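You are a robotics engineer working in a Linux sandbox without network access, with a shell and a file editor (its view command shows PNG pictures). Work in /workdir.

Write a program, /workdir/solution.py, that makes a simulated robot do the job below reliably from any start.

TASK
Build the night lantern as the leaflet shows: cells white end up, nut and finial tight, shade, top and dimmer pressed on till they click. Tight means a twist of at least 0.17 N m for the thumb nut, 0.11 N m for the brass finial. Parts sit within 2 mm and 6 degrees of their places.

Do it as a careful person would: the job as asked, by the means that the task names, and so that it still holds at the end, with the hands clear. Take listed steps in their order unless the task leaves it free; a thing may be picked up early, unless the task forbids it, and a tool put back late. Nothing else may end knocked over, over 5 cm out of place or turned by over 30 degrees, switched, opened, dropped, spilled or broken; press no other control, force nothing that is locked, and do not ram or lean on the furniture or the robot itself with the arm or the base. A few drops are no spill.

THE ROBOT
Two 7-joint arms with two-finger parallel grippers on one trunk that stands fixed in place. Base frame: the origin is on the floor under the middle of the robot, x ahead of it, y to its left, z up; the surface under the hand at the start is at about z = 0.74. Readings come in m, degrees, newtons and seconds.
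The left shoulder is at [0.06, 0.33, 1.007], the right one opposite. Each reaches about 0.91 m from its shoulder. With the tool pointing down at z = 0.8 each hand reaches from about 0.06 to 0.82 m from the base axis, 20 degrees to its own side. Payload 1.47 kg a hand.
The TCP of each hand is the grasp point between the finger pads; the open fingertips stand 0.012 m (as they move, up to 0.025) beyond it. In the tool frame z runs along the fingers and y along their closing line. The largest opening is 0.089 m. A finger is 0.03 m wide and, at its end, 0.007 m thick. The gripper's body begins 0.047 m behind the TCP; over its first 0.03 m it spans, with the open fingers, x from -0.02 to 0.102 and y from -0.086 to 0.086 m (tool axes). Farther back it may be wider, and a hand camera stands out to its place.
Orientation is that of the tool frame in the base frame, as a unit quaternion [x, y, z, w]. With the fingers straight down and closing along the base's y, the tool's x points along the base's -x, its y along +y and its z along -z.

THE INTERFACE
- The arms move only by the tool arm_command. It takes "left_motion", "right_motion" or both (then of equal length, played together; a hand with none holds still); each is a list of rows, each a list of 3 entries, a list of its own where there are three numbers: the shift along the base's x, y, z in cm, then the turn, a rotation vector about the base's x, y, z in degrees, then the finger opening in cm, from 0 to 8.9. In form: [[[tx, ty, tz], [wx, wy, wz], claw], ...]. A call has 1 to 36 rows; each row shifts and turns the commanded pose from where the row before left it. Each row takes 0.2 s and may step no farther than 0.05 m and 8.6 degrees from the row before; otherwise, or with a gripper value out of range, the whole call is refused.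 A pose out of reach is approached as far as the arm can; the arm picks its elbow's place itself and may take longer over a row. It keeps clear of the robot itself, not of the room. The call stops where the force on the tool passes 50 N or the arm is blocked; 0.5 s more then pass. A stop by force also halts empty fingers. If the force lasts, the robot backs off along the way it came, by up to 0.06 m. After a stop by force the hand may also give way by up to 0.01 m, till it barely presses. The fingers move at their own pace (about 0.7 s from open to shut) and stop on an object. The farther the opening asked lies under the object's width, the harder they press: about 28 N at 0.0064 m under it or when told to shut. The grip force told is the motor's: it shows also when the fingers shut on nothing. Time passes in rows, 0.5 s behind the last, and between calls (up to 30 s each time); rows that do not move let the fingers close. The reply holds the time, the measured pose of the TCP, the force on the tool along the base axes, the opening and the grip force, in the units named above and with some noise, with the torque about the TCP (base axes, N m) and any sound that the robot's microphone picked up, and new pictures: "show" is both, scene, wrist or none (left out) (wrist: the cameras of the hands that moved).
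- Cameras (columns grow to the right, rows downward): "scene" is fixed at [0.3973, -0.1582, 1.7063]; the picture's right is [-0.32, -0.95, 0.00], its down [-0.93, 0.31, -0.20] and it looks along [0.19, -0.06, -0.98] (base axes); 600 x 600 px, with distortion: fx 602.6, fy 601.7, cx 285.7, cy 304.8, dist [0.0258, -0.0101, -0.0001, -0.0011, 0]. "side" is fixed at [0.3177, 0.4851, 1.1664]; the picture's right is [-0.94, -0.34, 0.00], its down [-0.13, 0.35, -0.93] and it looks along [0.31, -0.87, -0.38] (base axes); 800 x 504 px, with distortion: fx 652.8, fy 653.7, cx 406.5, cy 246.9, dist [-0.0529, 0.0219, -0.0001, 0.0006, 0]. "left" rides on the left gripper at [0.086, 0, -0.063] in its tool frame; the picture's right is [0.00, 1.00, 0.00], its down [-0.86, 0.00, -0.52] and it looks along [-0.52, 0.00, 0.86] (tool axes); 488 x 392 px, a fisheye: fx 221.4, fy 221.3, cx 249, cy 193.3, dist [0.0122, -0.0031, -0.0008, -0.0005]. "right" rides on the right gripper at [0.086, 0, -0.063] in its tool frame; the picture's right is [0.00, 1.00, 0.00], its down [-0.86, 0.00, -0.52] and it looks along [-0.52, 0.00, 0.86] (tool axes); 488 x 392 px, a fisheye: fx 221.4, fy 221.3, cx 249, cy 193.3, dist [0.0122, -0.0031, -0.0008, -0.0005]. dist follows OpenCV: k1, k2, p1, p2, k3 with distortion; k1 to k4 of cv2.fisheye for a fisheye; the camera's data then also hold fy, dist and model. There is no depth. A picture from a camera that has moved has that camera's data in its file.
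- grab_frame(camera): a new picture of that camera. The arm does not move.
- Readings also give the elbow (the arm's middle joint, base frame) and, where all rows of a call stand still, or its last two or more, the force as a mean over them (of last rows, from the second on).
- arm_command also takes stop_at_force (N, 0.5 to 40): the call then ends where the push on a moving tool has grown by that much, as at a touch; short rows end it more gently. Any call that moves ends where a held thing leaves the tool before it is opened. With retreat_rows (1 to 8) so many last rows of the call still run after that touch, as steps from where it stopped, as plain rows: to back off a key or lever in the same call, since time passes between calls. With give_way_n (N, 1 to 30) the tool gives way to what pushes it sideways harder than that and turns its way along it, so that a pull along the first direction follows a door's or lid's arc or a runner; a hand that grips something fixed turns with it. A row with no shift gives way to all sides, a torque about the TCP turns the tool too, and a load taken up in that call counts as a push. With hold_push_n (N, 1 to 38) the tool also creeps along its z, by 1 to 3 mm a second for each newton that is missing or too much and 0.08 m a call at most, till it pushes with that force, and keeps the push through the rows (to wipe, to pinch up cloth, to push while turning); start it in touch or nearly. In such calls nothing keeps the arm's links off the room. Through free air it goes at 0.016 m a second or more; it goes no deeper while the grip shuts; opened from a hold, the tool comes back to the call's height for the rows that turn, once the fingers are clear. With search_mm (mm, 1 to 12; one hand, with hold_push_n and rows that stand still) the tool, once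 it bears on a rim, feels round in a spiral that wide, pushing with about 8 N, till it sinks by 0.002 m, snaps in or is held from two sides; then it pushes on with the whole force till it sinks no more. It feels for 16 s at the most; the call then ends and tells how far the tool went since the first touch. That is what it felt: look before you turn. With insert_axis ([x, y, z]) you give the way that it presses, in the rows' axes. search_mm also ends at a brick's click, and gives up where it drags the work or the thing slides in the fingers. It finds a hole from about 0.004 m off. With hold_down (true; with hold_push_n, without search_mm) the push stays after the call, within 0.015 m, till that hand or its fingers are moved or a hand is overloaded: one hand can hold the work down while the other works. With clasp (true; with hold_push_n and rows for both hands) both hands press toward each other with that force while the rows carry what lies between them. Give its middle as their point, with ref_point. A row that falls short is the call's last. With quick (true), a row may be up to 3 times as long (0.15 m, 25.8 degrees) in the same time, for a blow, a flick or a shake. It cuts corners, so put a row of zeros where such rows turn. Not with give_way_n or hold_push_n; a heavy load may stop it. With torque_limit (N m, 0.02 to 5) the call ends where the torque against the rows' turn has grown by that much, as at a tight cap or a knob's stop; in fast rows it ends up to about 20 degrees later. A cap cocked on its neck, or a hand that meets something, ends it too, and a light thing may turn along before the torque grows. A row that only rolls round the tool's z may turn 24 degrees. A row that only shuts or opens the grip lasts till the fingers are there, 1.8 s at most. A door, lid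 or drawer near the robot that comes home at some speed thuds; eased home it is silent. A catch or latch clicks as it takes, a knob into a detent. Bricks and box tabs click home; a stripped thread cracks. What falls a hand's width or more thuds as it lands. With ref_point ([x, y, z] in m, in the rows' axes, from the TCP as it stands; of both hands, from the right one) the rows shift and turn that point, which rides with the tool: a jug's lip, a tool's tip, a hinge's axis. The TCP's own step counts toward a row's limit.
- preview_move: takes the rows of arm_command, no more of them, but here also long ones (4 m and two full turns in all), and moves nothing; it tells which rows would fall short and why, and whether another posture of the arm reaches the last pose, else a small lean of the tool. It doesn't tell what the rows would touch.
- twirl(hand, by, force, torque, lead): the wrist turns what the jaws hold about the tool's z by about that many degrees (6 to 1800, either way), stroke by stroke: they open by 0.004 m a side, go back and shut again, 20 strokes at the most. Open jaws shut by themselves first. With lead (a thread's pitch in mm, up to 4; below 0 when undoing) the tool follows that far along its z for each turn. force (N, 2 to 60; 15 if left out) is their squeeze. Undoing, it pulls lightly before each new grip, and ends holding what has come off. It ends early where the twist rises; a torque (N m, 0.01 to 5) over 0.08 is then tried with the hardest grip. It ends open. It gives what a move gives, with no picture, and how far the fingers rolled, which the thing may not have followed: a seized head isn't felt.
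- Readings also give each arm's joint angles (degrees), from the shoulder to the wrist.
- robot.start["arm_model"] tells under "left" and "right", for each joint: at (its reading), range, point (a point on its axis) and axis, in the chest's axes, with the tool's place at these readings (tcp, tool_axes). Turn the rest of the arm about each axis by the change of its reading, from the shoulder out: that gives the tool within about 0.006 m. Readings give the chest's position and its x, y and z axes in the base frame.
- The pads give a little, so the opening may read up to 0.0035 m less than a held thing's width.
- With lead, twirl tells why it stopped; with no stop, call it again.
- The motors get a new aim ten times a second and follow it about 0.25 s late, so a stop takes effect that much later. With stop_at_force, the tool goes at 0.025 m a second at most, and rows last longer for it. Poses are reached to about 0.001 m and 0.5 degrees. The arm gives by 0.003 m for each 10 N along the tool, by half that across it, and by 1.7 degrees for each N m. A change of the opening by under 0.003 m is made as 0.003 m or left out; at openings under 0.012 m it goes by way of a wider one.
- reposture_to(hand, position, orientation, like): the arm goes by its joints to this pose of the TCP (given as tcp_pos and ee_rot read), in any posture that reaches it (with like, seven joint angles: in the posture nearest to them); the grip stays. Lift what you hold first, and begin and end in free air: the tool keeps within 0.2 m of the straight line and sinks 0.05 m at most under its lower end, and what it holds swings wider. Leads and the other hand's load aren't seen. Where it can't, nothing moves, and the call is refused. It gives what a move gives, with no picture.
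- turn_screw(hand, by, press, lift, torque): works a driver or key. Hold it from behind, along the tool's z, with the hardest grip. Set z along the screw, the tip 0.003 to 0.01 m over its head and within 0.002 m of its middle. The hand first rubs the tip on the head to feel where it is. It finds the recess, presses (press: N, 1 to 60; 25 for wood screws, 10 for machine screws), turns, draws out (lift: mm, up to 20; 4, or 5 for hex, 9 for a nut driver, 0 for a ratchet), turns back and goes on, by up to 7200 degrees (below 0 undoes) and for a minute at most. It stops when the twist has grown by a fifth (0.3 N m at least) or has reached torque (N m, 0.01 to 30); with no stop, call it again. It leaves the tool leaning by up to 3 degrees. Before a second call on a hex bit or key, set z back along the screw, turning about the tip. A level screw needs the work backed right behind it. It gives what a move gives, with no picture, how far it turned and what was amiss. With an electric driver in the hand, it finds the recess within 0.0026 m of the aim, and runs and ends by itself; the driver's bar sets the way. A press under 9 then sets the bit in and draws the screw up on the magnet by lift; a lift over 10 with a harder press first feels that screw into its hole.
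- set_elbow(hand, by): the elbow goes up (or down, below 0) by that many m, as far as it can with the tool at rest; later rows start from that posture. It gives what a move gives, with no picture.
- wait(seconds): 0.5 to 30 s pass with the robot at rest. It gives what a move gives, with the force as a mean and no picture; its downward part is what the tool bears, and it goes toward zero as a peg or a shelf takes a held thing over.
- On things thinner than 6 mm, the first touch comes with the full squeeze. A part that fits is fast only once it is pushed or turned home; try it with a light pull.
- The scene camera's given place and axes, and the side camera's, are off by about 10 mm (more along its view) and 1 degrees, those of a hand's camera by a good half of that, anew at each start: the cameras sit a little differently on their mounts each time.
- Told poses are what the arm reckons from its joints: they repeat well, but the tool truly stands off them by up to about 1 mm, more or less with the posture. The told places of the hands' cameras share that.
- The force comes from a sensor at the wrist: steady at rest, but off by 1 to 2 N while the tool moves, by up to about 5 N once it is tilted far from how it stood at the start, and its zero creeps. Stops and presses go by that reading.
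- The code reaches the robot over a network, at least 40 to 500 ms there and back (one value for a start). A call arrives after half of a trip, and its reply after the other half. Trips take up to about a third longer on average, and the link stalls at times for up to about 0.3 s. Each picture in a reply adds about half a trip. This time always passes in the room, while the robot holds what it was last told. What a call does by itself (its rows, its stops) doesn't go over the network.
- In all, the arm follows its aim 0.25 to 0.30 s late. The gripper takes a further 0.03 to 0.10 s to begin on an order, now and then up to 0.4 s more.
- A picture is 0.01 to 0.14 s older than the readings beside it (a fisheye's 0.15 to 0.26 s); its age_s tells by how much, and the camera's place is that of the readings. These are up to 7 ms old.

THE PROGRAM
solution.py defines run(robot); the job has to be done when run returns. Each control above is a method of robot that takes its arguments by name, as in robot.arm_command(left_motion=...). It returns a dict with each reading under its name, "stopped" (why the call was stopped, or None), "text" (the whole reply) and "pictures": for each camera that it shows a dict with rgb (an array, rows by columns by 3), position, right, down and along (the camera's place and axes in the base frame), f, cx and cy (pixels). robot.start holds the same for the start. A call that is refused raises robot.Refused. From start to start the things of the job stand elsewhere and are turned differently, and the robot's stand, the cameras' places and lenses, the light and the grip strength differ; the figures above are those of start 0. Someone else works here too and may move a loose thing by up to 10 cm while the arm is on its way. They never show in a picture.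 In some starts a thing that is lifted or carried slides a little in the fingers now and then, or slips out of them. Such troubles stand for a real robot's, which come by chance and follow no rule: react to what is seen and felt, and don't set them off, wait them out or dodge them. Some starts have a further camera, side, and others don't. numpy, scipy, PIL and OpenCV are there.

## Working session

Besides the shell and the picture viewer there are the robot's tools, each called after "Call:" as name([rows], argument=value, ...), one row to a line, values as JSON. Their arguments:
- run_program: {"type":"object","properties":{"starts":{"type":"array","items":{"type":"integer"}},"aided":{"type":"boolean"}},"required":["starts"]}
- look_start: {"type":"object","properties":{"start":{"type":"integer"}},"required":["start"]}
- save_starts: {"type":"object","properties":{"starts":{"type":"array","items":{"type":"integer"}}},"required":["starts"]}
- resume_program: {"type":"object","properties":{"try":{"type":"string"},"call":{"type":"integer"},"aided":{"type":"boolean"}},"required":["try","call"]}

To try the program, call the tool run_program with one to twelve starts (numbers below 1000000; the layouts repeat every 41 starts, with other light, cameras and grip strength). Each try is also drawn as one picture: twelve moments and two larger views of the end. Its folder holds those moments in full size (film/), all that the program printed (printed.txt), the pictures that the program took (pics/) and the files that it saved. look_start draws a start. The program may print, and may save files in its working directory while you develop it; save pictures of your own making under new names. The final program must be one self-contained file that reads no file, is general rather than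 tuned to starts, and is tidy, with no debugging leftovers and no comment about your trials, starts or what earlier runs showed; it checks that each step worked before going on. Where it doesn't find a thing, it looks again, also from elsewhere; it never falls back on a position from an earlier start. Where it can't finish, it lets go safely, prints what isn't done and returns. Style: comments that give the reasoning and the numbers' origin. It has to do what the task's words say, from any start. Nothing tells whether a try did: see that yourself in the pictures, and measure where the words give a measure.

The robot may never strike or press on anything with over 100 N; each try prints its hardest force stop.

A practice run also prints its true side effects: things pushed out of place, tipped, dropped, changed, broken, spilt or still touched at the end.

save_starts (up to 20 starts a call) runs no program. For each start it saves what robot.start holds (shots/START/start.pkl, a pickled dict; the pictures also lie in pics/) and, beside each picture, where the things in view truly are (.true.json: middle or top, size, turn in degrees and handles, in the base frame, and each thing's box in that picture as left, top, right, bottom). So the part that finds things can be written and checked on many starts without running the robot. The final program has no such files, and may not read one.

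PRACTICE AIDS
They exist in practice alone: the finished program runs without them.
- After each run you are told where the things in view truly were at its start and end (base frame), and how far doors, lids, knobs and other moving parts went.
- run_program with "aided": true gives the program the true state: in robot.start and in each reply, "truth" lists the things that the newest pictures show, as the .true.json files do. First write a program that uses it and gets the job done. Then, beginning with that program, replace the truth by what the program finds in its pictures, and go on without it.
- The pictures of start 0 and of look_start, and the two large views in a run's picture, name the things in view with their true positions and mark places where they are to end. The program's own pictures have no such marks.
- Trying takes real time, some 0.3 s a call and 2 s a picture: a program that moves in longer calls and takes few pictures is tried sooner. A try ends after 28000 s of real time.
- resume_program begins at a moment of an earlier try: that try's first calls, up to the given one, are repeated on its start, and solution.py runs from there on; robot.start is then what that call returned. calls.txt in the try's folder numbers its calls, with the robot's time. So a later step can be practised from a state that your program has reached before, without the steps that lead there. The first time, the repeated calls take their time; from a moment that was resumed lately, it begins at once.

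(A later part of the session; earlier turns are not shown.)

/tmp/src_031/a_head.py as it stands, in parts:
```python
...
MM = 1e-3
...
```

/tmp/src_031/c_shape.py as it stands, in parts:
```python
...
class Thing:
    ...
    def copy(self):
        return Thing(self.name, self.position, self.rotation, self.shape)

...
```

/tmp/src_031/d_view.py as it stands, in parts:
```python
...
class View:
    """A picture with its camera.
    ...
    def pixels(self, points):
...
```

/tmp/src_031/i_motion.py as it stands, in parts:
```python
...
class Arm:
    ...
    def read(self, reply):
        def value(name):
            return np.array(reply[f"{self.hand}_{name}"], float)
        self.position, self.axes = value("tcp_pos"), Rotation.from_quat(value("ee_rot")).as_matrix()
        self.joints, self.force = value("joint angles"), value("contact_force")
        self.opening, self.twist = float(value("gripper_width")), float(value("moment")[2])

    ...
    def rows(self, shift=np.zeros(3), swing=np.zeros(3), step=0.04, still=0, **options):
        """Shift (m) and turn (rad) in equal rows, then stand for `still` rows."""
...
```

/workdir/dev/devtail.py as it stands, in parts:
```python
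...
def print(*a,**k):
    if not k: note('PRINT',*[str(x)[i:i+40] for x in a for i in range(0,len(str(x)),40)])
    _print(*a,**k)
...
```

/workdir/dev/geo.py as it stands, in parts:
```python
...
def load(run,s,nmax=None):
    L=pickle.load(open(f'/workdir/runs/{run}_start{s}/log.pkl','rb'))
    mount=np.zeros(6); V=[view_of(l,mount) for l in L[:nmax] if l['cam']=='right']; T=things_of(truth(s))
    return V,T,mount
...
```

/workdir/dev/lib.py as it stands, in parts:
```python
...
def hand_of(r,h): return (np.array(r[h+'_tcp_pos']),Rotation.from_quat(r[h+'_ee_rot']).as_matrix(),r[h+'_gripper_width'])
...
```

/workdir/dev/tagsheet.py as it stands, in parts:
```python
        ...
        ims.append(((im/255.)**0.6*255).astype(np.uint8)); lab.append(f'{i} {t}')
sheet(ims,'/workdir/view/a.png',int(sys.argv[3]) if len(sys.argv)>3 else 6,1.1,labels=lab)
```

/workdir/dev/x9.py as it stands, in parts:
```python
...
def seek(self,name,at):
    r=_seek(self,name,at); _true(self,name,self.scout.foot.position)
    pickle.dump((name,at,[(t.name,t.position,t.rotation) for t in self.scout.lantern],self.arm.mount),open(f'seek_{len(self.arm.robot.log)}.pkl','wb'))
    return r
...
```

Call:
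run_program(starts=[82,91,94,89,85,86,92,105], aided=true)

```text
start 82: the simulator could not run this start; take another

start 91: the program ran to its end; ended at 2278 s after 871 calls; force stops 0; side effects: none; picture: runs/032_start91/film.png
truly, at the start (base frame, m): lantern foot middle [0.568, -0.213, 0.783], turned -88.0 degrees; green cell middle [0.356, -0.042, 0.765], turned 18.0 degrees; green cell middle [0.474, -0.068, 0.765], turned 111.0 degrees; green cell middle [0.617, -0.299, 0.765], turned -158.0 degrees; battery barrel middle [0.564, -0.035, 0.766], turned -153.0 degrees; brass collar middle [0.37, -0.126, 0.746], turned -44.0 degrees; light plate middle [0.467, 0.046, 0.747], turned 112.0 degrees; amber filter middle [0.674, -0.279, 0.757], turned -88.0 degrees; thumb nut middle [0.458, -0.284, 0.748], turned -91.0 degrees; lantern shade middle [0.603, -0.407, 0.766], turned -80.0 degrees; lantern top middle [0.491, -0.491, 0.753], turned 144.0 degrees; brass finial middle [0.559, -0.338, 0.754], turned -70.0 degrees; dimmer cap middle [0.47, -0.209, 0.747], turned 83.0 degrees; anchor winch middle [0.475, 0.115, 0.747], turned -90.0 degrees; foremast middle [0.575, 0.115, 0.771], turned -90.0 degrees; deck crane middle [0.475, 0.2, 0.755], turned -90.0 degrees
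truly, at the end (base frame, m): lantern foot middle [0.569, -0.213, 0.783], turned -88.0 degrees; green cell middle [0.581, -0.212, 0.781], turned 41.0 degrees; green cell middle [0.563, -0.203, 0.781], turned -125.0 degrees; green cell middle [0.563, -0.224, 0.781], turned -134.0 degrees; battery barrel middle [0.57, -0.213, 0.782], turned 168.0 degrees; brass collar middle [0.37, -0.126, 0.746], turned -44.0 degrees; light plate middle [0.467, 0.046, 0.747], turned 112.0 degrees; amber filter middle [0.676, -0.272, 0.757], turned -88.0 degrees; thumb nut middle [0.458, -0.284, 0.748], turned -91.0 degrees; lantern shade middle [0.602, -0.412, 0.766], turned -83.0 degrees; lantern top middle [0.491, -0.491, 0.753], turned 144.0 degrees; brass finial middle [0.559, -0.338, 0.754], turned -71.0 degrees; dimmer cap middle [0.435, -0.098, 0.747], turned -86.0 degrees; model hull middle [0.565, 0.356, 0.802], turned -90.0 degrees; crane tower middle [0.475, 0.28, 0.755], turned -90.0 degrees; deck crane middle [0.475, 0.2, 0.755], turned -90.0 degrees
cell: the cell slipped out of the fingers
cell: the fingers met something at the cell
cell: the cell slipped out of the fingers
cell: the cell is not to be seen
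barrel: the barrel slipped out of the fingers
dimmer: the dimmer slipped out of the fingers
dimmer: it has slid in the fingers
dimmer: it did not click
dimmer: it did not click
dimmer: it did not click
['dimmer', 'collar', 'plate', 'nut', 'filter', 'shade', 'top', 'finial']

start 94: the program ran to its end; ended at 1818 s after 672 calls; force stops 0; side effects: none; picture: runs/032_start94/film.png
truly, at the start (base frame, m): lantern foot middle [0.54, -0.263, 0.783], turned -49.0 degrees; green cell middle [0.601, 0.018, 0.765], turned -150.0 degrees; green cell middle [0.587, -0.09, 0.765], turned -103.0 degrees; green cell middle [0.426, -0.134, 0.765], turned 179.0 degrees; battery barrel middle [0.654, -0.06, 0.766], turned 49.0 degrees; brass collar middle [0.676, 0.072, 0.746], turned 26.0 degrees; light plate middle [0.727, -0.211, 0.747], turned 73.0 degrees; amber filter middle [0.711, -0.399, 0.757], turned 118.0 degrees; thumb nut middle [0.648, -0.209, 0.748], turned 82.0 degrees; lantern shade middle [0.395, -0.346, 0.766], turned -6.0 degrees; lantern top middle [0.458, -0.422, 0.753], turned -87.0 degrees; brass finial middle [0.527, -0.072, 0.754], turned 110.0 degrees; dimmer cap middle [0.655, -0.436, 0.747], turned 5.0 degrees; anchor winch middle [0.475, 0.115, 0.747], turned -90.0 degrees; foremast middle [0.575, 0.115, 0.771], turned -90.0 degrees; deck crane middle [0.475, 0.2, 0.755], turned -90.0 degrees
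truly, at the end (base frame, m): lantern foot middle [0.54, -0.263, 0.783], turned -49.0 degrees; green cell middle [0.542, -0.275, 0.781], turned -93.0 degrees; green cell middle [0.529, -0.259, 0.781], turned 14.0 degrees; green cell middle [0.549, -0.255, 0.781], turned -10.0 degrees; battery barrel middle [0.539, -0.262, 0.782], turned 41.0 degrees; brass collar middle [0.676, 0.072, 0.746], turned 26.0 degrees; light plate middle [0.727, -0.211, 0.747], turned 73.0 degrees; amber filter middle [0.711, -0.399, 0.757], turned 118.0 degrees; thumb nut middle [0.648, -0.209, 0.748], turned 83.0 degrees; lantern shade middle [0.395, -0.346, 0.766], turned -6.0 degrees; lantern top middle [0.456, -0.421, 0.753], turned -88.0 degrees; brass finial middle [0.527, -0.072, 0.754], turned 110.0 degrees; dimmer cap middle [0.443, -0.125, 0.748], turned 135.0 degrees; model hull middle [0.565, 0.356, 0.802], turned -90.0 degrees; crane tower middle [0.475, 0.28, 0.755], turned -90.0 degrees; deck crane middle [0.475, 0.2, 0.755], turned -90.0 degrees
cell: the cell slipped out of the fingers
cell: the cell slipped out of the fingers
cell: the cell is not to be seen
barrel: the barrel slipped out of the fingers
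dimmer: the dimmer slipped out of the fingers
dimmer: the dimmer is not to be seen
dimmer: the dimmer is not where it was
dimmer: the fingers did not close on the dimmer
dimmer: it has slid in the fingers
['dimmer', 'collar', 'plate', 'nut', 'filter', 'shade', 'top', 'finial']

start 89: the simulator could not run this start; take another

start 85: the program ran to its end; ended at 1909 s after 851 calls; force stops 0; side effects: none; picture: runs/032_start85/film.png
truly, at the start (base frame, m): lantern foot middle [0.519, -0.308, 0.783], turned 0.0 degrees; green cell middle [0.628, 0.038, 0.765], turned -145.0 degrees; green cell middle [0.402, -0.028, 0.765], turned -63.0 degrees; green cell middle [0.5, -0.154, 0.765], turned 145.0 degrees; battery barrel middle [0.445, 0.09, 0.766], turned -146.0 degrees; brass collar middle [0.658, 0.105, 0.746], turned 175.0 degrees; light plate middle [0.599, -0.126, 0.747], turned -46.0 degrees; amber filter middle [0.726, -0.077, 0.757], turned 164.0 degrees; thumb nut middle [0.382, -0.208, 0.748], turned -80.0 degrees; lantern shade middle [0.711, -0.179, 0.766], turned 120.0 degrees; lantern top middle [0.718, -0.389, 0.753], turned -138.0 degrees; brass finial middle [0.614, -0.348, 0.754], turned 47.0 degrees; dimmer cap middle [0.697, -0.314, 0.747], turned 178.0 degrees; anchor winch middle [0.475, 0.165, 0.747], turned -90.0 degrees; foremast middle [0.575, 0.165, 0.771], turned -90.0 degrees; deck crane middle [0.475, 0.25, 0.755], turned -90.0 degrees
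truly, at the end (base frame, m): lantern foot middle [0.521, -0.308, 0.783], turned 0.0 degrees; green cell middle [0.532, -0.314, 0.781], turned -115.0 degrees; green cell middle [0.521, -0.296, 0.781], turned 177.0 degrees; green cell middle [0.511, -0.314, 0.781], turned -95.0 degrees; battery barrel middle [0.521, -0.308, 0.782], turned -148.0 degrees; brass collar middle [0.522, -0.308, 0.762], turned -124.0 degrees; light plate middle [0.521, -0.309, 0.815], turned -50.0 degrees; amber filter middle [0.522, -0.309, 0.834], turned 164.0 degrees; thumb nut middle [0.521, -0.308, 0.825], turned -121.0 degrees; lantern shade middle [0.521, -0.309, 0.843], turned 102.0 degrees; lantern top middle [0.521, -0.309, 0.876], turned 155.0 degrees; brass finial middle [0.521, -0.309, 0.895], turned -93.0 degrees; dimmer cap middle [0.52, -0.351, 0.764], turned 71.0 degrees; model hull middle [0.565, 0.406, 0.802], turned -90.0 degrees; crane tower middle [0.475, 0.33, 0.755], turned -90.0 degrees; deck crane middle [0.475, 0.25, 0.755], turned -90.0 degrees
dimmer: it has slid in the fingers
collar: it has slid in the fingers
nut: the nut slipped out of the fingers
nut: the nut is not to be seen
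filter: the filter slipped out of the fingers
shade: the shade slipped out of the fingers
top: the top slipped out of the fingers
top: it did not click
finial: the finial slipped out of the fingers
[]

start 86: the program ran to its end; ended at 1593 s after 661 calls; force stops 0; side effects: none; picture: runs/032_start86/film.png
truly, at the start (base frame, m): lantern foot middle [0.599, -0.278, 0.783], turned -90.0 degrees; green cell middle [0.501, -0.174, 0.765], turned -84.0 degrees; green cell middle [0.349, -0.217, 0.765], turned 13.0 degrees; green cell middle [0.43, -0.346, 0.765], turned 175.0 degrees; battery barrel middle [0.736, -0.216, 0.766], turned 68.0 degrees; brass collar middle [0.741, -0.028, 0.746], turned -139.0 degrees; light plate middle [0.618, -0.043, 0.747], turned 87.0 degrees; amber filter middle [0.622, -0.181, 0.757], turned 166.0 degrees; thumb nut middle [0.461, -0.466, 0.748], turned 173.0 degrees; lantern shade middle [0.432, -0.205, 0.766], turned 11.0 degrees; lantern top middle [0.496, -0.338, 0.753], turned 98.0 degrees; brass finial middle [0.601, -0.432, 0.754], turned -159.0 degrees; dimmer cap middle [0.661, -0.507, 0.747], turned -44.0 degrees; anchor winch middle [0.475, 0.065, 0.747], turned -90.0 degrees; foremast middle [0.575, 0.065, 0.771], turned -90.0 degrees; deck crane middle [0.475, 0.15, 0.755], turned -90.0 degrees
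truly, at the end (base frame, m): lantern foot middle [0.598, -0.278, 0.783], turned -91.0 degrees; green cell middle [0.591, -0.289, 0.781], turned 34.0 degrees; green cell middle [0.609, -0.278, 0.781], turned 164.0 degrees; green cell middle [0.591, -0.268, 0.781], turned -66.0 degrees; battery barrel middle [0.597, -0.277, 0.782], turned 68.0 degrees; brass collar middle [0.597, -0.277, 0.762], turned -139.0 degrees; light plate middle [0.598, -0.278, 0.815], turned 83.0 degrees; amber filter middle [0.598, -0.277, 0.834], turned 167.0 degrees; thumb nut middle [0.598, -0.278, 0.825], turned -178.0 degrees; lantern shade middle [0.598, -0.278, 0.843], turned 95.0 degrees; lantern top middle [0.458, -0.172, 0.753], turned -101.0 degrees; brass finial middle [0.601, -0.432, 0.754], turned -159.0 degrees; dimmer cap middle [0.555, -0.277, 0.764], turned 161.0 degrees; model hull middle [0.565, 0.306, 0.802], turned -90.0 degrees; crane tower middle [0.475, 0.23, 0.755], turned -90.0 degrees; deck crane middle [0.475, 0.15, 0.755], turned -90.0 degrees
nut: the nut slipped out of the fingers
filter: the filter slipped out of the fingers
shade: the shade slipped out of the fingers
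shade: the hand cannot get at the shade
shade: the hand cannot get at the shade
top: the top slipped out of the fingers
top: the top slipped out of the fingers
top: the hand cannot get at the top
top: the hand cannot get at the top
top: the hand cannot get at the top
['top', 'finial']

start 92: the program ran to its end; ended at 2772 s after 1054 calls; force stops 0; side effects: none; picture: runs/032_start92/film.png
truly, at the start (base frame, m): lantern foot middle [0.569, -0.144, 0.783], turned -90.0 degrees; green cell middle [0.625, 0.019, 0.765], turned -94.0 degrees; green cell middle [0.575, -0.028, 0.765], turned 30.0 degrees; green cell middle [0.488, -0.201, 0.765], turned -150.0 degrees; battery barrel middle [0.372, 0.021, 0.766], turned -13.0 degrees; brass collar middle [0.688, -0.1, 0.746], turned -158.0 degrees; light plate middle [0.702, 0.095, 0.747], turned -3.0 degrees; amber filter middle [0.43, -0.187, 0.757], turned -82.0 degrees; thumb nut middle [0.487, -0.265, 0.748], turned 165.0 degrees; lantern shade middle [0.659, -0.267, 0.766], turned 65.0 degrees; lantern top middle [0.602, -0.409, 0.753], turned -124.0 degrees; brass finial middle [0.427, -0.25, 0.754], turned 66.0 degrees; dimmer cap middle [0.566, -0.247, 0.747], turned -6.0 degrees; anchor winch middle [0.475, 0.165, 0.747], turned -90.0 degrees; deck crane middle [0.475, 0.25, 0.755], turned -90.0 degrees; foremast middle [0.575, 0.165, 0.771], turned -90.0 degrees
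truly, at the end (base frame, m): lantern foot middle [0.569, -0.144, 0.783], turned -93.0 degrees; green cell middle [0.563, -0.153, 0.781], turned 30.0 degrees; green cell middle [0.564, -0.133, 0.781], turned 148.0 degrees; green cell middle [0.581, -0.144, 0.781], turned -1.0 degrees; battery barrel middle [0.569, -0.143, 0.782], turned 127.0 degrees; brass collar middle [0.569, -0.143, 0.762], turned -161.0 degrees; light plate middle [0.569, -0.144, 0.815], turned -12.0 degrees; amber filter middle [0.568, -0.144, 0.834], turned -80.0 degrees; thumb nut middle [0.569, -0.144, 0.825], turned 75.0 degrees; lantern shade middle [0.569, -0.144, 0.843], turned 60.0 degrees; lantern top middle [0.569, -0.144, 0.876], turned 113.0 degrees; brass finial middle [0.569, -0.144, 0.895], turned 126.0 degrees; dimmer cap middle [0.526, -0.142, 0.764], turned 154.0 degrees; model hull middle [0.565, 0.406, 0.802], turned -90.0 degrees; crane tower middle [0.475, 0.33, 0.755], turned -90.0 degrees; deck crane middle [0.475, 0.25, 0.755], turned -90.0 degrees
barrel: the barrel slipped out of the fingers
nut: the nut slipped out of the fingers
filter: the filter slipped out of the fingers
shade: the shade slipped out of the fingers
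top: the top slipped out of the fingers
top: the top slipped out of the fingers
top: the top is not to be seen
top: it has slid in the fingers
finial: the finial slipped out of the fingers
[]

start 105: the program ran to its end; ended at 1419 s after 566 calls; force stops 0; side effects: lamp filter is still touched; picture: runs/032_start105/film.png
truly, at the start (base frame, m): lantern foot middle [0.513, -0.28, 0.783], turned 15.0 degrees; green cell middle [0.402, -0.053, 0.765], turned -33.0 degrees; green cell middle [0.459, -0.157, 0.765], turned 2.0 degrees; green cell middle [0.414, -0.263, 0.765], turned 150.0 degrees; battery barrel middle [0.515, -0.058, 0.766], turned 5.0 degrees; brass collar middle [0.661, -0.048, 0.746], turned -157.0 degrees; light plate middle [0.709, -0.32, 0.747], turned -75.0 degrees; amber filter middle [0.659, -0.198, 0.757], turned 122.0 degrees; thumb nut middle [0.481, -0.384, 0.748], turned 155.0 degrees; lantern shade middle [0.644, -0.479, 0.766], turned -150.0 degrees; lantern top middle [0.544, -0.449, 0.753], turned 26.0 degrees; brass finial middle [0.622, -0.34, 0.754], turned 25.0 degrees; dimmer cap middle [0.603, -0.117, 0.747], turned 53.0 degrees; anchor winch middle [0.475, 0.115, 0.747], turned -90.0 degrees; foremast middle [0.575, 0.115, 0.771], turned -90.0 degrees; deck crane middle [0.475, 0.2, 0.755], turned -90.0 degrees
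truly, at the end (base frame, m): lantern foot middle [0.511, -0.28, 0.783], turned 2.0 degrees; green cell middle [0.522, -0.286, 0.781], turned 74.0 degrees; green cell middle [0.502, -0.286, 0.781], turned 108.0 degrees; green cell middle [0.511, -0.268, 0.781], turned 31.0 degrees; battery barrel middle [0.512, -0.28, 0.782], turned -10.0 degrees; brass collar middle [0.511, -0.28, 0.762], turned -166.0 degrees; light plate middle [0.511, -0.28, 0.815], turned -90.0 degrees; amber filter middle [0.17, -0.419, 0.755], turned 180.0 degrees; thumb nut middle [0.511, -0.28, 0.825], turned -58.0 degrees; lantern shade middle [0.644, -0.479, 0.766], turned -150.0 degrees; lantern top middle [0.544, -0.449, 0.753], turned 26.0 degrees; brass finial middle [0.622, -0.34, 0.754], turned 25.0 degrees; dimmer cap middle [0.513, -0.323, 0.764], turned -16.0 degrees; model hull middle [0.565, 0.356, 0.802], turned -90.0 degrees; crane tower middle [0.475, 0.28, 0.755], turned -90.0 degrees; deck crane middle [0.475, 0.2, 0.755], turned -90.0 degrees
nut: the nut slipped out of the fingers
nut: the fingers met something at the nut
nut: the fingers met something at the nut
filter: the filter slipped out of the fingers
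filter: the filter is not to be seen
filter: the filter is not to be seen
filter: the filter is not to be seen
filter: the filter is not to be seen
['filter', 'shade', 'top', 'finial']
```

```bash
cd /workdir; cp solution.py /tmp/sol_032.py; rm -rf /tmp/src_032; cp -r src /tmp/src_032; ls runs | grep 032; for s in 91 94; do echo "=== $s"; grep -n -E "INDUCE|on lantern|true|examine|MOUNT|set down|grip|press|pull|peck" runs/032_start$s/notes.txt | awk 'f||/INDUCE dimmer/{f=1;print}' | cut -c1-140; done
```

```text
032_start105
032_start82
032_start85
032_start86
032_start89
032_start91
032_start92
032_start94
=== 91
174:513 1315 INDUCE dimmer 5.0 -57.74
178:542 1389 on lantern dimmer False [-7.14 10.46 74.12] 47.03 -130.64 0.08
179:542 1389    true [-47.97 -84.24   8.  ] 90 102.0
180:542 1389 MOUNT dimmer
181:552 1421 examine dimmer [ 521.34 -294.82  748.4 ] 90.0 -167.69 0.2
182:552 1421    true [ 521. -296.  748.] 90 102.0
183:561 1448 examine dimmer [474.62 116.06 748.4 ] 90.0 -90.86 0.14
184:561 1448    true [ 521. -296.  748.] 90 102.0
185:570 1479 examine dimmer [ 633.45 -223.65  755.47] 79.97 169.4 0.0
186:570 1479    true [ 521. -296.  748.] 90 102.0
187:579 1502 examine dimmer [668.86 165.95 748.4 ] 90.0 91.2 0.07
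188:579 1502    true [ 521. -296.  748.] 90 102.0
190:587 1528 grip dimmer -169 35 16.8
193:597 1549 set down dimmer 55.03 0.41 14.55
194:607 1569 examine dimmer [ 516.48 -386.87  746.01] 13.82 8.75 0.24
195:607 1569    true [ 516. -387.  748.] 90 -146.0
197:613 1596 grip dimmer 13 15 15.2
200:621 1616 set down dimmer -1.22 0.18 -1.13
201:631 1638 examine dimmer [ 521.85 -385.8   747.5 ] 0.0 0.0 0.21
202:631 1638    true [ 521. -386.  748.] 90 -15.0
204:637 1658 grip dimmer -105 0 16.4
208:647 1677 pull 3.2 91.22 [ 0.6 -0.4 -0.3]
211:654 1697 set down dimmer 0.25 0.17 -1.19
212:663 1717 examine dimmer [ 436.79 -105.87  748.4 ] 90.0 133.1 0.21
213:663 1717    true [ 437. -107.  748.] 90 -136.0
214:663 1717 MOUNT dimmer
216:671 1743 grip dimmer 133 35 16.8
219:683 1774 set down dimmer 55.25 0.28 16.53
220:692 1793 examine dimmer [ 432.99 -111.09  747.5 ] 0.0 0.0 0.28
221:692 1793    true [ 433. -112.  747.] 180 -169.0
223:699 1819 grip dimmer -75 0 16.8
226:710 1858 peck 0 0 [ 0.02 -1.78 -0.93] [ 3.7 -0.1  6.4]
227:714 1881 peck 0.8 0 [-1.81 -1.08 -2.33] [-0.5 -4.  10.3]
228:715 1884 press 12 4.17 [-1.5 -3.9 12.3] 0
229:716 1886 press 18 4.08 [-4.6 -3.8 19.2] 0
230:717 1889 press 24 2.79 [-4.6 -4.2 23.3] 0
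231:718 1891 press 30 -3.09 [-8.7 -2.4 31.3] 0
232:729 1909 pull 2.25 15.17 [ 0.8 -0.1  0.2]
234:731 1913 pull 3.8 18.97 [ 0.8 -0.2 -0.3]
237:739 1930 set down dimmer 0.16 0.16 -3.21
238:748 1950 examine dimmer [ 437.14 -108.97  747.5 ] 0.0 0.0 0.27
239:748 1950    true [ 437. -110.  747.] 180 179.0
241:764 1984 MOUNT dimmer
243:770 2007 grip dimmer -90 0 16.8
246:781 2043 peck 0 0 [ -4.99  -5.26 -11.96] [0.4 0.  0.2]
247:782 2045 press 12 -5.55 [-4.1  0.2 11.4] 0
248:783 2048 press 18 -5.65 [-7.1  0.4 17.4] 0
249:784 2050 press 24 -6.42 [-8.3 -0.1 23.4] 0
250:785 2052 press 30 -6.53 [-10.6   0.   28.3] 0
251:796 2071 pull 3.11 12.58 [ 0.7 -0.5 -0.3]
253:798 2075 pull 3.2 15.78 [ 0.4 -0.7 -0.8]
256:806 2097 set down dimmer -0.0 0.11 -1.64
257:815 2117 examine dimmer [ 436.03 -100.17  747.5 ] 0.0 0.0 0.27
258:815 2117    true [ 436. -102.  747.] 180 -15.0
259:815 2117 MOUNT dimmer
261:822 2136 grip dimmer -165 0 16.8
264:832 2174 peck 0 0 [ 2.55  3.   -0.31] [-1.5  0.7  6.5]
265:836 2198 peck 0.8 0 [ 0.69 -0.5  -2.69] [3.8 1.8 6. ]
266:837 2200 press 12 3.8 [ 0.9  2.  12.6] 0
267:838 2203 press 18 3.7 [-1.9  2.1 19.1] 0
268:839 2205 press 24 0.42 [ 0.2  1.1 19.5] 0
269:840 2207 press 30 -2.99 [-5.3  2.  30.9] 0
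270:851 2226 pull 2.04 15.05 [ 0.9 -0.7 -0.5]
272:853 2229 pull 3.1 18.15 [ 0.7  0.  -0.8]
275:861 2251 set down dimmer 0.24 0.15 10.54
276:870 2271 examine dimmer [435.41 -97.63 747.5 ] 0.0 0.0 0.26
277:870 2271    true [435. -98. 747.] 180 -86.0
=== 94
132:407 1070 INDUCE dimmer 1.5 -49.79
136:437 1148 on lantern dimmer False [-11.64   6.56  70.51] 124.85 91.98 0.09
137:437 1148    true [ -16.15 -137.02    7.  ] 0 -63.0
138:437 1148 MOUNT dimmer
139:448 1185 examine dimmer [ 525.14 -400.24  746.8 ] 180.0 -0.01 0.36
140:448 1185    true [ 524. -400.  747.] 0 -63.0
142:456 1207 grip dimmer -165 35 16.4
145:466 1230 set down dimmer 64.5 80.62 23.86
146:477 1254 examine dimmer [ 499.75 -429.23  760.39] 29.54 115.84 0.09
147:477 1254    true [ 491. -436.  748.] 90 33.0
151:504 1324 on lantern dimmer False [-11.28   5.38  71.91] 60.69 -86.97 0.09
152:504 1324    true [ -48.87 -173.06    8.  ] 90 33.0
153:504 1324 MOUNT dimmer
154:512 1355 examine dimmer [ 492.11 -437.29  747.5 ] 0.0 0.0 0.22
155:512 1355    true [ 491. -436.  748.] 90 33.0
161:545 1447 on lantern dimmer False [-11.64   6.74  70.14] 124.56 95.87 0.1
162:545 1447    true [ -48.95 -173.06    8.  ] 90 33.0
163:545 1447 MOUNT dimmer
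164:556 1493 examine dimmer [475.57 114.96 748.4 ] 90.0 -0.15 0.15
165:556 1493    true [ 491. -436.  748.] 90 33.0
166:565 1527 examine dimmer [ 492.29 -437.24  746.8 ] 180.0 0.01 0.23
167:565 1527    true [ 491. -436.  748.] 90 33.0
169:573 1554 grip dimmer 165 15 21.6
173:603 1630 on lantern dimmer False [  4.79 -11.52  70.66] 58.18 175.31 0.09
174:603 1630    true [ -49.97 -175.07    8.  ] 90 33.0
175:603 1630 MOUNT dimmer
176:611 1660 examine dimmer [ 491.56 -438.85  747.5 ] 0.0 0.0 0.21
177:611 1660    true [ 490. -438.  748.] 90 33.0
179:618 1682 grip dimmer -20 0 17.3
182:626 1700 set down dimmer 0.09 0.36 -0.34
183:637 1724 examine dimmer [ 524.66 -406.23  747.5 ] 0.0 0.0 0.22
184:637 1724    true [ 524. -405.  748.] 90 -10.0
186:643 1744 grip dimmer -15 0 15.1
190:654 1766 pull 3.2 91.33 [-0.3  0.7  0.3]
193:662 1790 set down dimmer 0.11 0.2 -0.51
194:671 1811 examine dimmer [ 443.39 -125.29  748.4 ] 90.0 44.55 0.2
195:671 1811    true [ 443. -125.  748.] 90 135.0
```

```bash
cd /workdir; for s in 86 105; do echo "=== $s"; grep -n -E "INDUCE|on lantern|true|examine|MOUNT|set down|grip" runs/032_start$s/notes.txt | awk 'f||/INDUCE/{f=1;print}' | grep -v "grip nut.* 0 2[34]" | cut -c1-140; done; free -m
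```

```text
=== 86
70:180 347 INDUCE nut 18.0 -111.03
74:208 401 on lantern nut False [ 21.45  29.72 101.53] 132.58 66.2 0.06
75:208 401    true [ -62.16 -207.42    8.  ] 180 93.0
76:208 401 MOUNT nut
77:217 428 examine nut [ 535.54 -484.53  748.  ] 180.0 -0.08 0.35
78:217 428    true [ 536. -485.  748.] 180 93.0
80:225 453 grip nut -165 35 23.6
87:244 484 set down nut 64.45 80.68 23.8
88:258 512 examine nut [ 517.73 -421.72  748.  ] 0.0 0.0 0.4
89:258 512    true [ 518. -422.  748.] 0 -65.0
136:357 688 MOUNT filter
138:364 700 grip filter 15 0 37.6
141:371 709 INDUCE filter 3.0 -174.07
146:400 769 on lantern filter True [ 0.7   0.61 93.34] 0.0 0.0 0.36
147:400 769    true [ 1.54  0.56 94.  ] 0 165.0
148:400 769 MOUNT shade
150:407 788 grip shade -165 0 48.8
153:414 829 INDUCE shade 8.0 49.97
158:442 896 on lantern shade False [ 1.37  3.49 56.41] 170.87 53.58 0.2
159:442 896    true [175.18 140.45  25.  ] 94 -32.0
160:442 896 MOUNT shade
164:451 935 on lantern shade False [-0.8  -3.22 54.47] 171.46 -119.68 0.23
165:451 935    true [174.89 141.23  25.  ] 94 -32.0
166:451 935 MOUNT shade
171:476 1004 on lantern shade True [  0.58   0.72 102.91] 0.0 0.0 0.07
172:476 1004    true [175.39 141.16  25.  ] 94 -32.0
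173:476 1004 MOUNT shade
174:484 1038 examine shade [ 771.37 -136.48  765.36] 93.5 -150.39 0.41
175:484 1038    true [ 772. -137.  765.] 94 -32.0
177:492 1089 grip shade -150 35 48.8
180:502 1111 set down shade 58.49 0.05 -0.45
181:513 1135 examine shade [ 584.45 -108.47  766.  ] 0.0 0.0 0.45
182:513 1135    true [ 585. -109.  766.] 0 -25.0
184:521 1179 grip shade -90 0 48.8
192:537 1212 MOUNT top
194:545 1229 grip top 60 0 50.0
197:550 1237 INDUCE top 1.5 -57.17
202:580 1307 on lantern top False [ -1.81   0.61 141.93] 25.53 0.39 0.37
203:580 1307    true [ -1.32   0.41 142.  ] 26 97.0
204:580 1307 MOUNT top
206:586 1341 grip top 2 25 49.6
213:628 1439 on lantern top False [  0.2    0.02 116.13] 179.64 -89.99 0.23
214:628 1439    true [-139.07  106.     13.  ] 0 -101.0
215:628 1439 MOUNT top
220:652 1525 on lantern top False [  0.74   2.2  124.88] 164.39 27.51 0.18
221:652 1525    true [-138.13  105.77   13.  ] 0 -101.0
222:652 1525 MOUNT top
226:660 1564 on lantern top False [  1.24   0.14 123.24] 154.15 -86.82 0.16
227:660 1564    true [-138.67  105.44   13.  ] 0 -101.0
228:660 1564 MOUNT top
=== 105
65:165 367 INDUCE nut 12.0 107.84
69:193 432 on lantern nut False [-5.96 13.07 87.87] 25.61 -71.96 0.26
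70:193 432    true [-6.77 13.06 88.  ] 28 -96.0
71:193 432 MOUNT nut
76:224 517 on lantern nut False [-5.92 13.33 87.81] 25.91 -71.53 0.28
77:224 517    true [-6.74 13.41 88.  ] 27 -95.0
78:224 517 MOUNT nut
83:255 598 on lantern nut False [-5.69 13.44 88.  ] 26.08 -71.72 0.25
84:255 598    true [-6.77 13.34 88.  ] 27 -95.0
85:255 598 MOUNT nut
87:261 620 grip nut -69 25 23.2
90:269 636 set down nut 1.16 0.21 -0.39
91:278 656 examine nut [ 449.01 -121.15  748.  ] 0.0 0.0 0.31
92:278 656    true [ 448. -122.  748.] 0 22.0
149:385 901 MOUNT filter
151:392 917 grip filter 15 0 36.4
154:399 932 INDUCE filter 12.0 -113.83
159:428 1011 on lantern filter True [-2.73 -2.31 92.29] 0.0 0.0 0.04
160:428 1011    true [-342.11 -138.65   15.  ] 90 180.0
161:428 1011 MOUNT filter
166:473 1144 on lantern filter True [-0.61  0.57 95.11] 0.0 0.0 0.04
167:473 1144    true [-341.88 -138.39   15.  ] 90 180.0
168:473 1144 MOUNT filter
173:520 1275 on lantern filter False [-1.4  -0.97 88.32] 60.71 -166.41 0.05
174:520 1275    true [-341.85 -138.81   15.  ] 90 180.0
175:520 1275 MOUNT filter
180:545 1357 on lantern filter False [ 4.11  0.58 80.92] 32.0 -117.99 0.06
181:545 1357    true [-342.   -138.61   15.  ] 90 180.0
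182:545 1357 MOUNT filter
               total        used        free      shared  buff/cache   available
Mem:            3984         346        3451          13         422        3638
Swap:              0           0           0
```

```bash
cd /workdir; ls -la runs/032_start82 runs/032_start89 | head -30; tail -5 runs/032_start82/printed.txt; cat dev/logger.py dev/devtail.py dev/build.py; cat /tmp/t5.py | head -60; dmesg 2>/dev/null | tail -5
```

```text
runs/032_start82:
total 176
drwxr-xr-x  4 agent agent   4096 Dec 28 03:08 .
drwxr-xr-x 93 agent agent   4096 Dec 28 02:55 ..
drwxr-xr-x  2 agent agent  20480 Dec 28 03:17 .link
-rw-r--r--  1 agent agent   5473 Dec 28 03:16 notes.txt
drwxr-xr-x  2 agent agent  12288 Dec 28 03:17 pics
-rw-r--r--  1 agent agent    130 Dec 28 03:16 printed.txt
-rw-r--r--  1 agent agent    755 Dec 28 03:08 seek_243.pkl
-rw-r--r--  1 agent agent    430 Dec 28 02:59 seek_61.pkl
-rw-r--r--  1 agent agent 114905 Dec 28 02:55 solution.py

runs/032_start89:
total 188
drwxr-xr-x  4 agent agent   4096 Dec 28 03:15 .
drwxr-xr-x 93 agent agent   4096 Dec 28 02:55 ..
drwxr-xr-x  2 agent agent  20480 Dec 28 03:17 .link
-rw-r--r--  1 agent agent   4721 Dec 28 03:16 notes.txt
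drwxr-xr-x  2 agent agent  12288 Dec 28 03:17 pics
-rw-r--r--  1 agent agent    270 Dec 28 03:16 printed.txt
-rw-r--r--  1 agent agent    755 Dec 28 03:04 seek_171.pkl
-rw-r--r--  1 agent agent    924 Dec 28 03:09 seek_256.pkl
-rw-r--r--  1 agent agent   1093 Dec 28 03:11 seek_301.pkl
-rw-r--r--  1 agent agent   1093 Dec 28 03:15 seek_373.pkl
-rw-r--r--  1 agent agent    430 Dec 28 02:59 seek_61.pkl
-rw-r--r--  1 agent agent 114905 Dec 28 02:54 solution.py
cell: the cell slipped out of the fingers
cell: the cell slipped out of the fingers
barrel: the barrel slipped out of the fingers


import pickle, traceback, time as _time
class Logged:
    """dev only: records calls and replies"""
    def __init__(self, robot):
        self._robot, self.start, self.Refused, self.log = robot, robot.start, robot.Refused, []
        self.truth = robot.start.get('truth'); self.last = robot.start
    def __getattr__(self, name):
        def call(**kw):
            try: r = getattr(self._robot, name)(**kw)
            except self.Refused as e:
                self.log.append((name, kw, str(e))); raise
            self.log.append((name, kw, r))
            if r.get('truth'): self.truth = r['truth']
            if 'time_s' in r: self.last = r
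            return r
        return call
    def save(self):
        pickle.dump((self.start, self.log), open('log.pkl', 'wb'))

np.set_printoptions(precision=2,suppress=True,linewidth=200)
_R=[None]; _tags=[]
def note(*a):
    r=_R[0]
    if r is None: return
    f=lambda x: round(float(x),2) if isinstance(x,(float,np.floating)) else [f(y) for y in x] if isinstance(x,(list,tuple)) else x[:40] if isinstance(x,str) else x
    _tags.append((' '.join(str(x) for x in a[:2] if isinstance(x,str)),len(r.log)))
    with open('notes.txt','a') as o: print(len(r.log),round(r.last['time_s']),*[f(x) for x in a],file=o)
_print=print
def print(*a,**k):
    if not k: note('PRINT',*[str(x)[i:i+40] for x in a for i in range(0,len(str(x)),40)])
    _print(*a,**k)
_run=run if 'run' in globals() else job
def run(robot):
    robot=_R[0]=Logged(robot)
    try: _run(robot)
    except Exception: traceback.print_exc(); open('notes.txt','a').write(traceback.format_exc())
    robot.save(); pickle.dump(_tags,open('tags.pkl','wb'))
import sys,glob
files=sorted(glob.glob('/workdir/src/*.py'),key=lambda f:f.split('/')[-1].replace('c2','cz'))
upto=sys.argv[1]
files=[f for f in files if f.split('/')[-1][0]<=upto]
s=''.join(open(f).read() for f in files+sys.argv[2:])
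open('/workdir/solution.py','w').write(s)
compile(s,'solution.py','exec'); print(len(s.splitlines()),'lines')
import sys; sys.path.insert(0,'/workdir/dev')
from lib import *
import time,resource
st,log=pickle.load(open('/workdir/runs/030_start111/log.pkl','rb'))
mount=np.array([ -0.66,2.78,-8.17,-10.91,-9.64,-6.44])*MM
V=lambda i: View(log[i-1][2]['pictures']['right'],mount,hand_of(log[i-1][2],'right'))
foot=Thing('foot',[.6553,-.3152,.74],about_z(89.5))
others=[foot]+[Thing(n,foot.placed(at*MM+UP*FITS[n].seat)) for n,at in STEPS[:6]]
print(resource.getrusage(0).ru_maxrss/1e3)
for calls in ((403,405,407),(433,435,437),(552,554,556)):
  for name in ('plate','nut'):
    views=[V(i) for i in calls]; t=time.time(); r=np.array([1,1,0])*(0.056-SHAPES[name].radius)
    m,p=best_fit([],perches(name,foot.position+UP*0.094,foot.position-r+UP*.02,foot.position+r+UP*.12,views,others),views,others,UP)
    print(name,m,(p.middle-foot.position)/MM,p.tilt,time.time()-t,resource.getrusage(0).ru_maxrss/1e3)
views=[V(i) for i in (658,661,663)]; spot=np.array([.5634,-.266,.74])
m,p=best_fit(rests('nut',spot,views,[]),[],views,[],np.zeros(3)); print(m,p.tilt)
```

```bash
cd /workdir; export OMP_NUM_THREADS=1 OPENBLAS_NUM_THREADS=1; cat > /tmp/mk_seek.py <<'E'
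import sys; sys.path.insert(0,'/workdir/dev')
from lib import *
import re,os
D=[];E=[]
for run in sorted(glob.glob('/workdir/runs/03[12]_start*')):
    if not os.path.exists(run+'/log.pkl'): continue
    st,log=pickle.load(open(run+'/log.pkl','rb')); notes=open(run+'/notes.txt').read().splitlines()
    def pics(n,k): 
        out=[(r['pictures']['right'],hand_of(r,'right')) for _,kw,r in log[:n] if not isinstance(r,str) and r.get('pictures') and 'right' in r['pictures']]
        return out[-k:]
    mount=None
    for f in sorted(glob.glob(run+'/seek_*.pkl')):
        n=int(re.findall(r'seek_(\d+)',f)[0]); name,at,lan,mount=pickle.load(open(f,'rb'))
        tr=[l for l in notes if l.startswith(f'{n} ') and 'true' in l][0]
        v=[float(x) for x in re.findall(r'-?\d+\.?\d*',tr.split('true')[1])]
        D.append((run[-12:],n,name,at,lan,mount,pics(n,4),v))
    for i,l in enumerate(notes):
        if 'examine dimmer' in l:
            n=int(l.split()[0]); v=[float(x) for x in re.findall(r'-?\d+\.?\d*',notes[i+1].split('true')[1])]
            fit=[float(x) for x in re.findall(r'-?\d+\.?\d*',l.split('dimmer')[1])]
            if np.hypot(fit[0]-v[0],fit[1]-v[1])<20: E.append((run[-12:],n,mount,pics(n,3),v,fit))
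pickle.dump(D,open('/tmp/seek.pkl','wb')); pickle.dump(E,open('/tmp/dim.pkl','wb')); print(len(D),len(E))
E
python3 /tmp/mk_seek.py; cat > /tmp/t6.py <<'E'
import sys; sys.path.insert(0,'/workdir/dev')
from lib import *
E=pickle.load(open('/tmp/dim.pkl','rb')); rows=[]
for run,n,mount,pics,v,fit in E:
    row=[]
    for p,h in pics:
        view=View(p,mount,h); c=view.pixels(np.array(v[:3])*MM)
        im=cv2.getRectSubPix(np.asarray(p['rgb']),(44,44),tuple(map(float,c)))
        row.append(cv2.resize(np.uint8(np.clip(im*2.0,0,255)),None,fx=4,fy=4,interpolation=cv2.INTER_CUBIC))
    row=np.hstack(row)[...,::-1].copy(); cv2.putText(row,f'{run[-3:]} {n} true {v[3]:.0f} fit {fit[3]:.0f}',(3,14),0,0.5,(0,255,255),1); rows.append(row)
while len(rows)%3: rows.append(rows[0]*0)
cv2.imwrite('/workdir/view/a.png',np.vstack([np.hstack(rows[i:i+3]) for i in range(0,len(rows),3)]))
E
python3 /tmp/t6.py
```

```text
74 15
```

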